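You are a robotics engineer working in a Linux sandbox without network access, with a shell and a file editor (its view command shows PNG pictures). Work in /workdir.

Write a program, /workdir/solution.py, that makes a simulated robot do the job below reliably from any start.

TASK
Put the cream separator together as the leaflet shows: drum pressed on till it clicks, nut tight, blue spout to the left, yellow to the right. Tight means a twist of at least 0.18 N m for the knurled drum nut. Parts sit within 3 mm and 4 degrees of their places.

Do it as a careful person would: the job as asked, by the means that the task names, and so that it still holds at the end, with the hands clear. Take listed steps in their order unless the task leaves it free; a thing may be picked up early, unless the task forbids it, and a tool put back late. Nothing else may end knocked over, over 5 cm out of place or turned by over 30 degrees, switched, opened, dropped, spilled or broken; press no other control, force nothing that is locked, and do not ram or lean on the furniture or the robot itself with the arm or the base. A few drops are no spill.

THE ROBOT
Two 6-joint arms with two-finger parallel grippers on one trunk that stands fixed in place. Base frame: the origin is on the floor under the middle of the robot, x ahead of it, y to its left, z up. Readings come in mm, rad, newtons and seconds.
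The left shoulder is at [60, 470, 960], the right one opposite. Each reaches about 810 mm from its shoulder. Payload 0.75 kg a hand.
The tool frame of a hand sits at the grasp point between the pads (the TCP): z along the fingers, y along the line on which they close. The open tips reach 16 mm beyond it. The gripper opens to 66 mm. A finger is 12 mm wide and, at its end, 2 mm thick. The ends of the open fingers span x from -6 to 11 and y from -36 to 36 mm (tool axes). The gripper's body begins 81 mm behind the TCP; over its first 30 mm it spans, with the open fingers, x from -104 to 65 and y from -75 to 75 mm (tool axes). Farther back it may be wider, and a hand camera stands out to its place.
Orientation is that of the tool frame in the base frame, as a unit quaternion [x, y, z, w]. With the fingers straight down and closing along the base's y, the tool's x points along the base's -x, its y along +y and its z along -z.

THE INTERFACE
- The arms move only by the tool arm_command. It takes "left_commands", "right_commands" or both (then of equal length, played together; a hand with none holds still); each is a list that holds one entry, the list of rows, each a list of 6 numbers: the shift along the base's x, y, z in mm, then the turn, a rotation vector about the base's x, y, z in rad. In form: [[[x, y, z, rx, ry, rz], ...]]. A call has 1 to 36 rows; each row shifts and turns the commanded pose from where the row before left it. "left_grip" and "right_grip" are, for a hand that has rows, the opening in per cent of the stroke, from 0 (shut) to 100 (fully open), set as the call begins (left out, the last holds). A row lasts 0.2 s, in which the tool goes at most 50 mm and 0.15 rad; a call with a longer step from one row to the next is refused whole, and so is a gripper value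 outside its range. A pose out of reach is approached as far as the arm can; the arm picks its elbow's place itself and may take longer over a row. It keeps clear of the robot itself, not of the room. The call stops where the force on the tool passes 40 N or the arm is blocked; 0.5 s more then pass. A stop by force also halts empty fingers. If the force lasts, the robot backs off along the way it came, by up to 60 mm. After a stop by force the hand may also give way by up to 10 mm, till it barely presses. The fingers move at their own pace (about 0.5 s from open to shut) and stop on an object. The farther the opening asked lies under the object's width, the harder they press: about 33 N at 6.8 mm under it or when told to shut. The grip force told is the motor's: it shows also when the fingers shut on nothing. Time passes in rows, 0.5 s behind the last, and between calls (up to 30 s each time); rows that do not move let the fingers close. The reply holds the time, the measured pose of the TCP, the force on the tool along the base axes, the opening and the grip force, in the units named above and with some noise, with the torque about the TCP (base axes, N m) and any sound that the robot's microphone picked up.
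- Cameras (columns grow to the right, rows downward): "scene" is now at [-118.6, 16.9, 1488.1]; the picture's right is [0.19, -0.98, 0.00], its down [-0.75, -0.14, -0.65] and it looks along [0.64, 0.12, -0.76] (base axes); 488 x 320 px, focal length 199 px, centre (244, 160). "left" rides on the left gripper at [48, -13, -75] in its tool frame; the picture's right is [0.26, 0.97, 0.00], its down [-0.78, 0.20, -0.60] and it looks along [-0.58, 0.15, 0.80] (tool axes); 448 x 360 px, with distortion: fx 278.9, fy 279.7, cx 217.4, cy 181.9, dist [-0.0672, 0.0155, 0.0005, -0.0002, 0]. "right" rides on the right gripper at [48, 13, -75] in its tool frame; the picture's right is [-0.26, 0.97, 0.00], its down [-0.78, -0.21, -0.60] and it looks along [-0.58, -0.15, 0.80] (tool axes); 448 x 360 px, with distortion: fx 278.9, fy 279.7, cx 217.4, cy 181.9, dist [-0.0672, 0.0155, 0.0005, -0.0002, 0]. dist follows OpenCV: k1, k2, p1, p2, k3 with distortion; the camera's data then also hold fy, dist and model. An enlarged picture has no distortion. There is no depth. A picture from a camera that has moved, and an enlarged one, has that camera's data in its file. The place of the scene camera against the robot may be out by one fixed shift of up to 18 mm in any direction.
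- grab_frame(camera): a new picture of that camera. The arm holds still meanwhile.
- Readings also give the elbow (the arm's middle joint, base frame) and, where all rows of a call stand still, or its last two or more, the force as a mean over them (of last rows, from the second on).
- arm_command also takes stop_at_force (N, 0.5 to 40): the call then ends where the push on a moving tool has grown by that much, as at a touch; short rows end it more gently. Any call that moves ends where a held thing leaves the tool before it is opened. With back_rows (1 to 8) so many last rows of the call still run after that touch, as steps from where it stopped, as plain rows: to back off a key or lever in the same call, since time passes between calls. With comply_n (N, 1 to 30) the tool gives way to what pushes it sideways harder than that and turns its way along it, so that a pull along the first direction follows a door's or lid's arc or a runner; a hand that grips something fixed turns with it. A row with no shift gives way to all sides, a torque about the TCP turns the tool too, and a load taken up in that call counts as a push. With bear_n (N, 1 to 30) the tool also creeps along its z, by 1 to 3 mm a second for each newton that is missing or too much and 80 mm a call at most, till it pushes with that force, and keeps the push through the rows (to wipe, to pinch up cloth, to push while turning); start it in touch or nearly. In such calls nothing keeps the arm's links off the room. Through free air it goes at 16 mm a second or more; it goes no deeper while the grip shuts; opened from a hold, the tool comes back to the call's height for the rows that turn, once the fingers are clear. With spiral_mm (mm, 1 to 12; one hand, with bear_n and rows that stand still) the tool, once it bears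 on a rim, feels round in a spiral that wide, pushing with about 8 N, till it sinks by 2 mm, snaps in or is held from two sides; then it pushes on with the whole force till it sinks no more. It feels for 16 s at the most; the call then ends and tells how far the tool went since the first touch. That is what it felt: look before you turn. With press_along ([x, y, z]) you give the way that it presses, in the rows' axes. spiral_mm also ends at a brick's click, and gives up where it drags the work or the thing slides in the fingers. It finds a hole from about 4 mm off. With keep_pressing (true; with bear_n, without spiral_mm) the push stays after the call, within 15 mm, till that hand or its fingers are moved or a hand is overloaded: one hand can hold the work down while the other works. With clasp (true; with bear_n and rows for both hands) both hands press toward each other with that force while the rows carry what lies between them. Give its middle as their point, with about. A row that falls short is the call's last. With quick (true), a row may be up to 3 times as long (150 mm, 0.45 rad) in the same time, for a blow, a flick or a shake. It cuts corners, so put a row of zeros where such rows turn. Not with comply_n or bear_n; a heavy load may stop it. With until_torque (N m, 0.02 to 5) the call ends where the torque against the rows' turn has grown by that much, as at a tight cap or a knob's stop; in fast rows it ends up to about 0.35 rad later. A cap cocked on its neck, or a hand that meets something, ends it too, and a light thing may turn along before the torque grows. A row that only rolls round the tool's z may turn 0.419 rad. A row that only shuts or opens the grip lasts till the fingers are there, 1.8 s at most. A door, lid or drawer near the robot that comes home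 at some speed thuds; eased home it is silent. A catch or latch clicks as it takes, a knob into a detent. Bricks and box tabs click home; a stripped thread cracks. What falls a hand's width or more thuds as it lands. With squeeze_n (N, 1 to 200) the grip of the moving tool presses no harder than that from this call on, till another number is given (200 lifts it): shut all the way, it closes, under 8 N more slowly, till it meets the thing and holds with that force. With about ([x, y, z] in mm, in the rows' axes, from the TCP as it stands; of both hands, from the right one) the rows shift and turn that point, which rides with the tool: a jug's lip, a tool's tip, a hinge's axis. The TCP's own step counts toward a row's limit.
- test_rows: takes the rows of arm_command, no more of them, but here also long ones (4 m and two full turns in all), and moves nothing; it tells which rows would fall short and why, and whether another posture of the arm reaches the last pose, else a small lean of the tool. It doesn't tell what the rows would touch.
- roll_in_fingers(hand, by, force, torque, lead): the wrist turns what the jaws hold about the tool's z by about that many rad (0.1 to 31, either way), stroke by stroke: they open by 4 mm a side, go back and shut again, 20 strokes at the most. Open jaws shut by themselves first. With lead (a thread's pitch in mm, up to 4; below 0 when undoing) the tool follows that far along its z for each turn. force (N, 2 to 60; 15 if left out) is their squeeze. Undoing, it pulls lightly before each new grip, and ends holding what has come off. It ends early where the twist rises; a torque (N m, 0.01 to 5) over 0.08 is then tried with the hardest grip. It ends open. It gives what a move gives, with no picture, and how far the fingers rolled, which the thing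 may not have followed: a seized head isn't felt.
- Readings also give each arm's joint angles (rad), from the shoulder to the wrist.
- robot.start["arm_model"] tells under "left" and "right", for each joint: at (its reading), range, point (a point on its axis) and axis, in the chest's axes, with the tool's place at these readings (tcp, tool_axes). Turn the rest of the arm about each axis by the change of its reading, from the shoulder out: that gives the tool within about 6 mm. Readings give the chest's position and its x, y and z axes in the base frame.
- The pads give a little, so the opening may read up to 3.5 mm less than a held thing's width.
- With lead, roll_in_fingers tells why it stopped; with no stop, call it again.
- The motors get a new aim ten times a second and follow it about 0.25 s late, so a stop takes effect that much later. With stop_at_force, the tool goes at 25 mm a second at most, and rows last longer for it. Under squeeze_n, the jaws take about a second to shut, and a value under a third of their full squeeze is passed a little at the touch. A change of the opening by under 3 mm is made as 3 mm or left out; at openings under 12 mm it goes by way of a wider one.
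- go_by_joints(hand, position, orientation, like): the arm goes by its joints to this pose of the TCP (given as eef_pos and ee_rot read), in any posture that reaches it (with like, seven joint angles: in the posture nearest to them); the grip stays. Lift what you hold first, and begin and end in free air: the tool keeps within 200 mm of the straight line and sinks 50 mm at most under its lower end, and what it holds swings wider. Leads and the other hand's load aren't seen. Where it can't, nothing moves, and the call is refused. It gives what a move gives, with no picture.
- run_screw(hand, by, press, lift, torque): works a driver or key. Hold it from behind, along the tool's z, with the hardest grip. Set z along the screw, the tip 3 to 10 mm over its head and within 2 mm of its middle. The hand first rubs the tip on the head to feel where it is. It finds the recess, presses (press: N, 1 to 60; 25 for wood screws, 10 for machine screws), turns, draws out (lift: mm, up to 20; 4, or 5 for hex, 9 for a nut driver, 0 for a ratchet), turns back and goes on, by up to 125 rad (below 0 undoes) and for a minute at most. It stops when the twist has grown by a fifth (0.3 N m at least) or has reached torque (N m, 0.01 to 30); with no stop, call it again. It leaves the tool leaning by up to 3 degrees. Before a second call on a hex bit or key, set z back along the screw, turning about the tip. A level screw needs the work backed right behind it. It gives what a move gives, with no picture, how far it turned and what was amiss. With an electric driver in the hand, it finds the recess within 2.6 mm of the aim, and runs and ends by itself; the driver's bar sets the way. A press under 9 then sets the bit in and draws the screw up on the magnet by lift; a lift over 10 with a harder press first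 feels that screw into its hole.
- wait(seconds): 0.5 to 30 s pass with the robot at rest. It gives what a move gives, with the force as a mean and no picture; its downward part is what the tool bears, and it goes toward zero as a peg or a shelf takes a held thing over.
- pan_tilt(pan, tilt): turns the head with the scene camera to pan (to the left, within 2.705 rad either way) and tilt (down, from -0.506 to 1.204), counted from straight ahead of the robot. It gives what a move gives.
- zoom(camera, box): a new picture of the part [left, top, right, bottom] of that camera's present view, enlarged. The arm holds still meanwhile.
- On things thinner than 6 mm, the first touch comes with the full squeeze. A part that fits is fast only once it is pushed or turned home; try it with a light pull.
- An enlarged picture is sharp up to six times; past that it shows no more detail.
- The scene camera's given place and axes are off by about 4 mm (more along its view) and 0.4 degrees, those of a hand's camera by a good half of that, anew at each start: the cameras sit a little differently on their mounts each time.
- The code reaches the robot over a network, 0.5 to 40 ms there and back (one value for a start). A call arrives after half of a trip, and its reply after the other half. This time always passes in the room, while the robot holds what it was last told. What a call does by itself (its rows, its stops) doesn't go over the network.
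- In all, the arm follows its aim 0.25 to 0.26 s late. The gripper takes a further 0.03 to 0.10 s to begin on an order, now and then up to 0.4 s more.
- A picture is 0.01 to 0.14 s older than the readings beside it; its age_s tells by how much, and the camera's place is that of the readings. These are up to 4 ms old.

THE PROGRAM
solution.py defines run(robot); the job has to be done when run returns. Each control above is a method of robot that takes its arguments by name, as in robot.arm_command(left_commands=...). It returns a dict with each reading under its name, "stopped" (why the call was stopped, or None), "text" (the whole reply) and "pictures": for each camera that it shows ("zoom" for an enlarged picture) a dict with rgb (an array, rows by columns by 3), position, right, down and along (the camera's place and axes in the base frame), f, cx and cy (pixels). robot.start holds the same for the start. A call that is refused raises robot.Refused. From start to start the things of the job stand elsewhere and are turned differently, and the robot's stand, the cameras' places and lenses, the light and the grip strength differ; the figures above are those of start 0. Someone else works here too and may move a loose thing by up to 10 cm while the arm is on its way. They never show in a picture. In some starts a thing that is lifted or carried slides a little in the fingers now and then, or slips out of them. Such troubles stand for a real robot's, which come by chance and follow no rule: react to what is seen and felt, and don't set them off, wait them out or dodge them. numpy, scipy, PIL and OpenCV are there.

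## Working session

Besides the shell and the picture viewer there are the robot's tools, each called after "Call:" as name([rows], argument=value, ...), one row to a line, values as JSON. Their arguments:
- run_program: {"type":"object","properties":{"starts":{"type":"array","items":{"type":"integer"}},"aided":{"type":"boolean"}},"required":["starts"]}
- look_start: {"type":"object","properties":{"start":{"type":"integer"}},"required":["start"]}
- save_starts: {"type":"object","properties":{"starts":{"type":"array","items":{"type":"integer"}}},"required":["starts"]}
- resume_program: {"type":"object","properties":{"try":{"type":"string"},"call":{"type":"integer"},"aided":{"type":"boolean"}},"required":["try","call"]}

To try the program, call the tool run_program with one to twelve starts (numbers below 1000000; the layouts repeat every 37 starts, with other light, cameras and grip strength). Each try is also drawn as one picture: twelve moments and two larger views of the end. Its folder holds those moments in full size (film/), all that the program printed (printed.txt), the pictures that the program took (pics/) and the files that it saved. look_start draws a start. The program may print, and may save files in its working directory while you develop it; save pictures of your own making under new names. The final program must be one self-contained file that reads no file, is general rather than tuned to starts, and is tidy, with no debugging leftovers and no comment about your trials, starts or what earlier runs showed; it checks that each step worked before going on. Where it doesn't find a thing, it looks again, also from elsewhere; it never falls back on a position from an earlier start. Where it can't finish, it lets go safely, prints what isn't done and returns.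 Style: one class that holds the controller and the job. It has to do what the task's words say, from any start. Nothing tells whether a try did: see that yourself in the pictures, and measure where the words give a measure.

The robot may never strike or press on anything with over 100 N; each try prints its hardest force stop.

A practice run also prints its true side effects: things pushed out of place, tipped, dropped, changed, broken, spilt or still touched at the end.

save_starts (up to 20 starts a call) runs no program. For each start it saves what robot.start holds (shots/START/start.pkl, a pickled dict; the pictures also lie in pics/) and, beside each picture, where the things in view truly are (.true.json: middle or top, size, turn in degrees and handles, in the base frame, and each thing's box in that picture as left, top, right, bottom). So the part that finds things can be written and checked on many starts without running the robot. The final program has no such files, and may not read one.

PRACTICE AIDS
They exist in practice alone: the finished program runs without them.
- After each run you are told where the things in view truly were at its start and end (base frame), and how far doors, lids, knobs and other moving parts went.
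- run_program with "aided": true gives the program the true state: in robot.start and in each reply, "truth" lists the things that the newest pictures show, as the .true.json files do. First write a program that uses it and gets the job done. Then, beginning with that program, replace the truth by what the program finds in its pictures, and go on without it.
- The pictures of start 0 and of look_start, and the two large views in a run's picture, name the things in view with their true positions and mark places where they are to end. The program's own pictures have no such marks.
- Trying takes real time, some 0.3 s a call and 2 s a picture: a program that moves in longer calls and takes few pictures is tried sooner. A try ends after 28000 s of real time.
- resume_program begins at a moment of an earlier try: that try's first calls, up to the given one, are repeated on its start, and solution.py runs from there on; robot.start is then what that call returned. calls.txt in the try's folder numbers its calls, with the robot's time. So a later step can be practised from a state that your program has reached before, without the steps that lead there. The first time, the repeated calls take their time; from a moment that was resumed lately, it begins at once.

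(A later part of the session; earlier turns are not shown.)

View /tmp/s0.png

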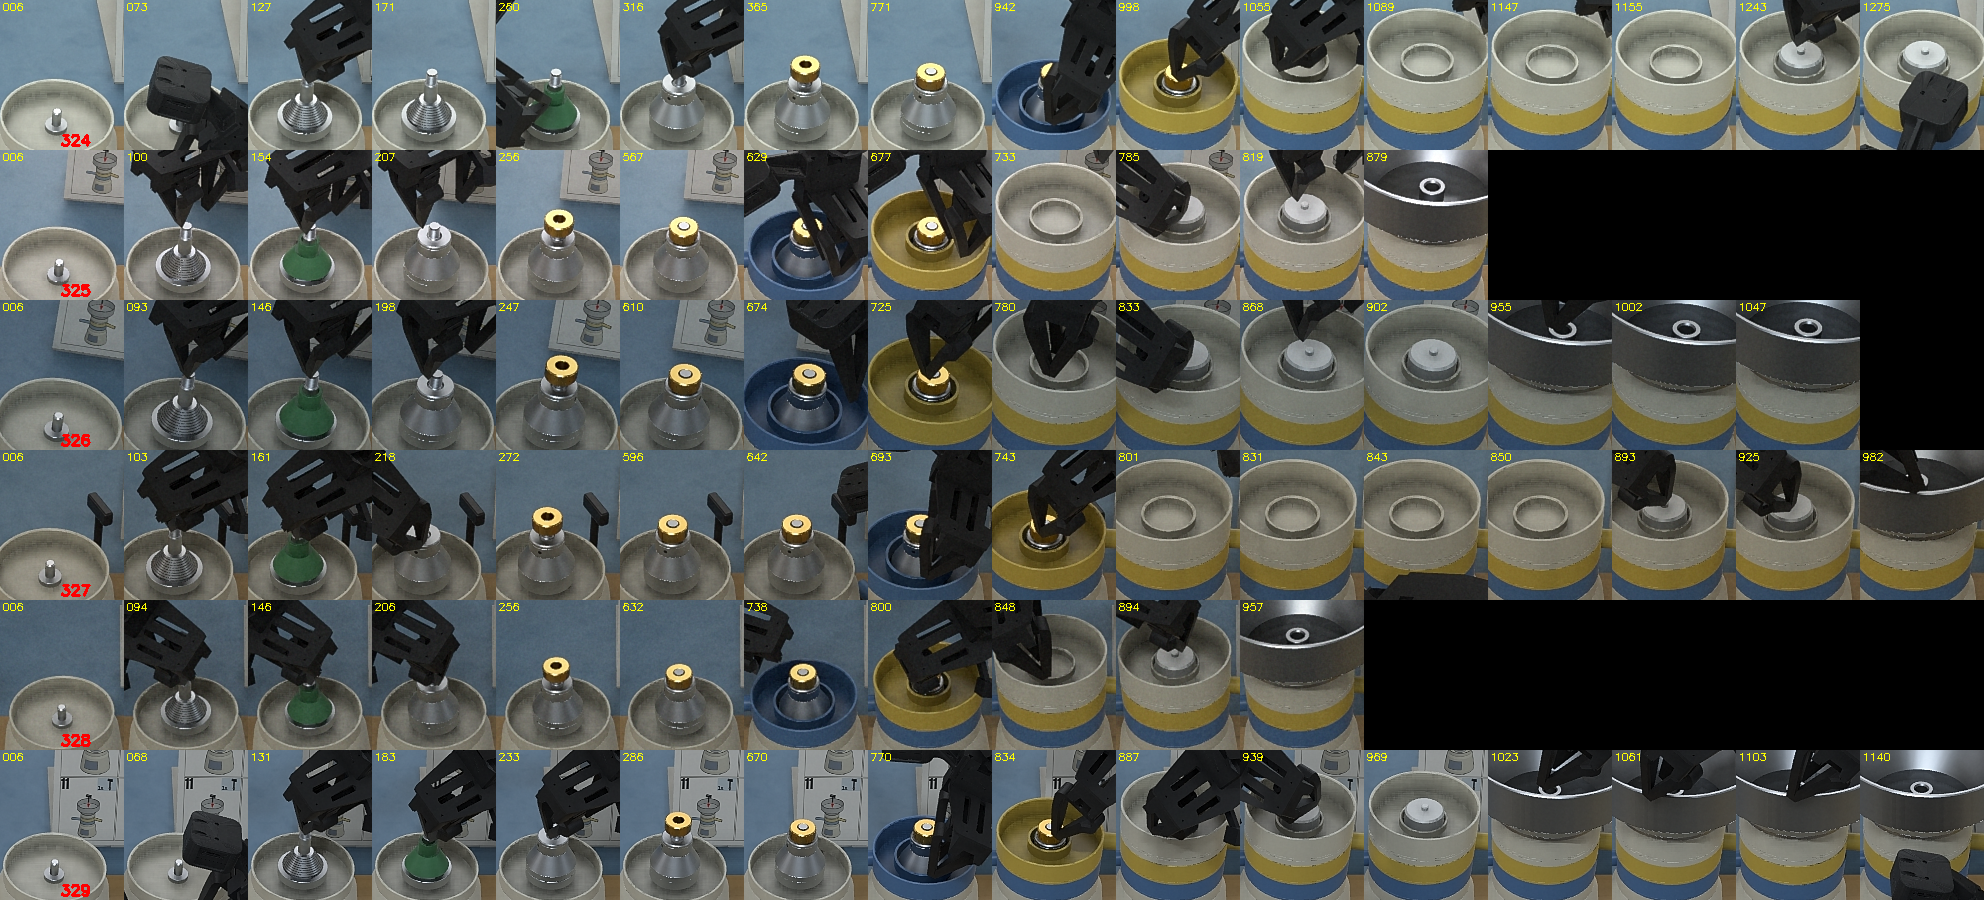

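View /tmp/s1.png

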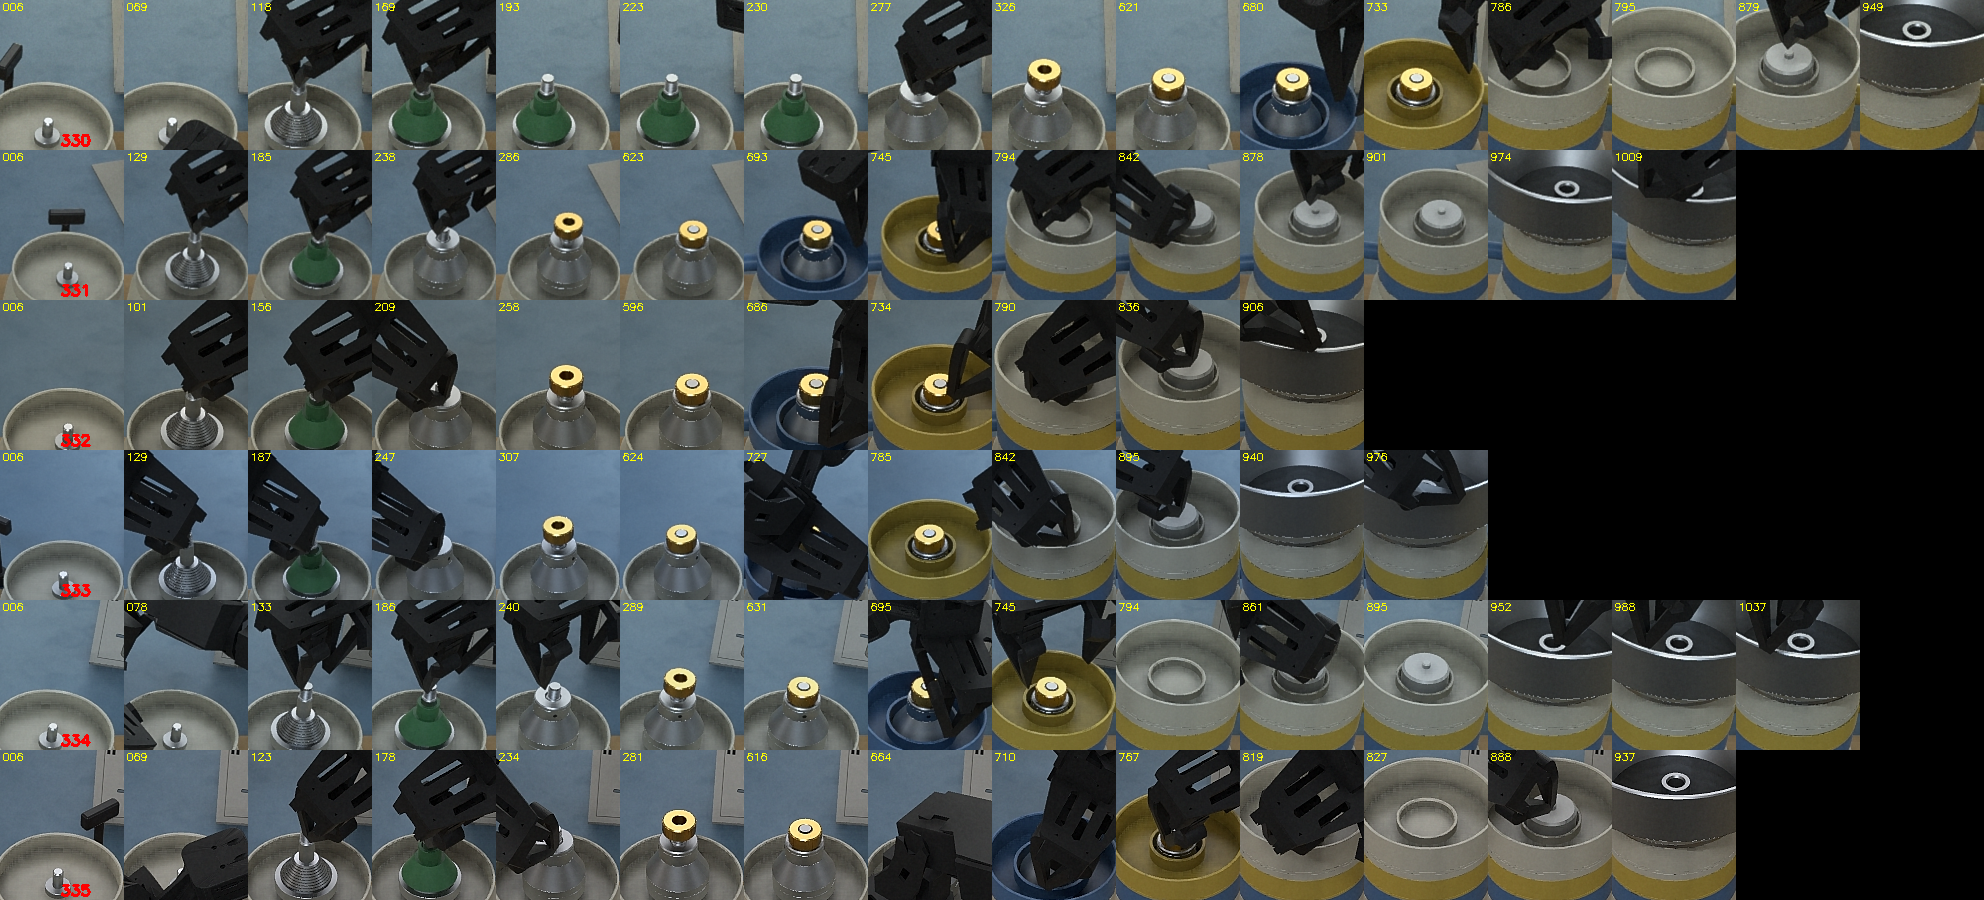

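View /tmp/a.png

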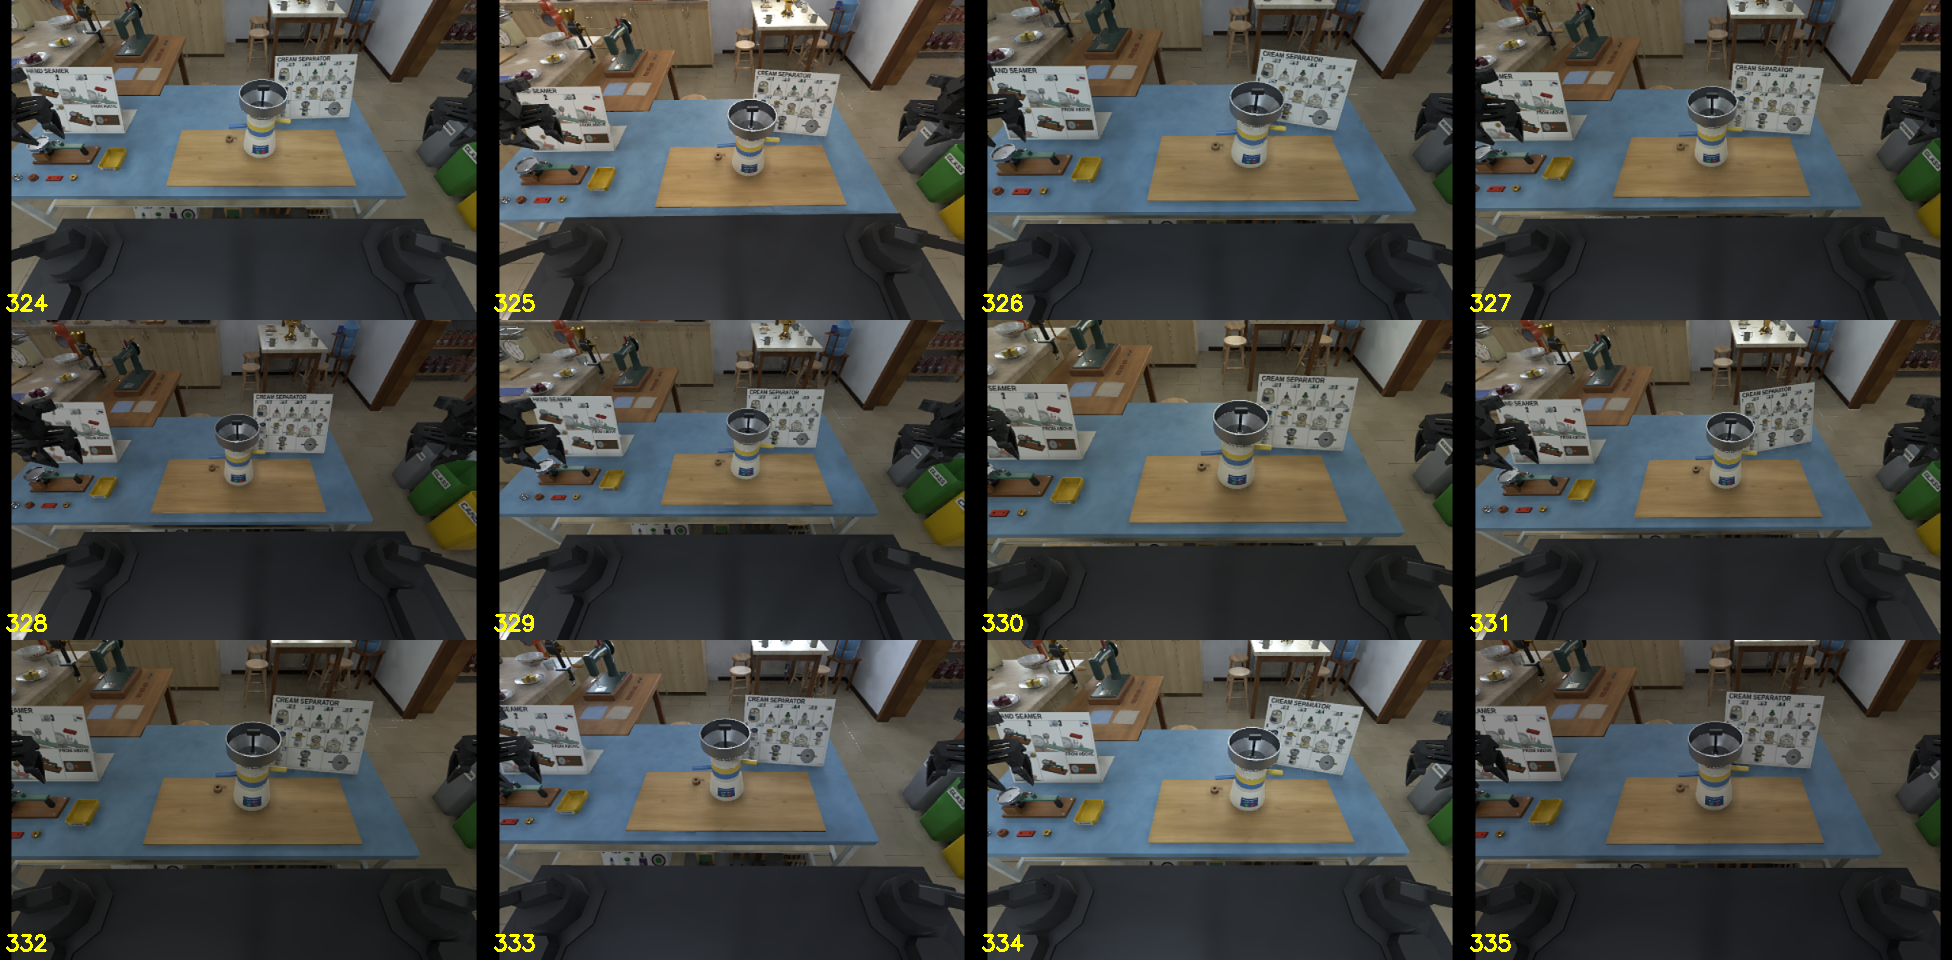

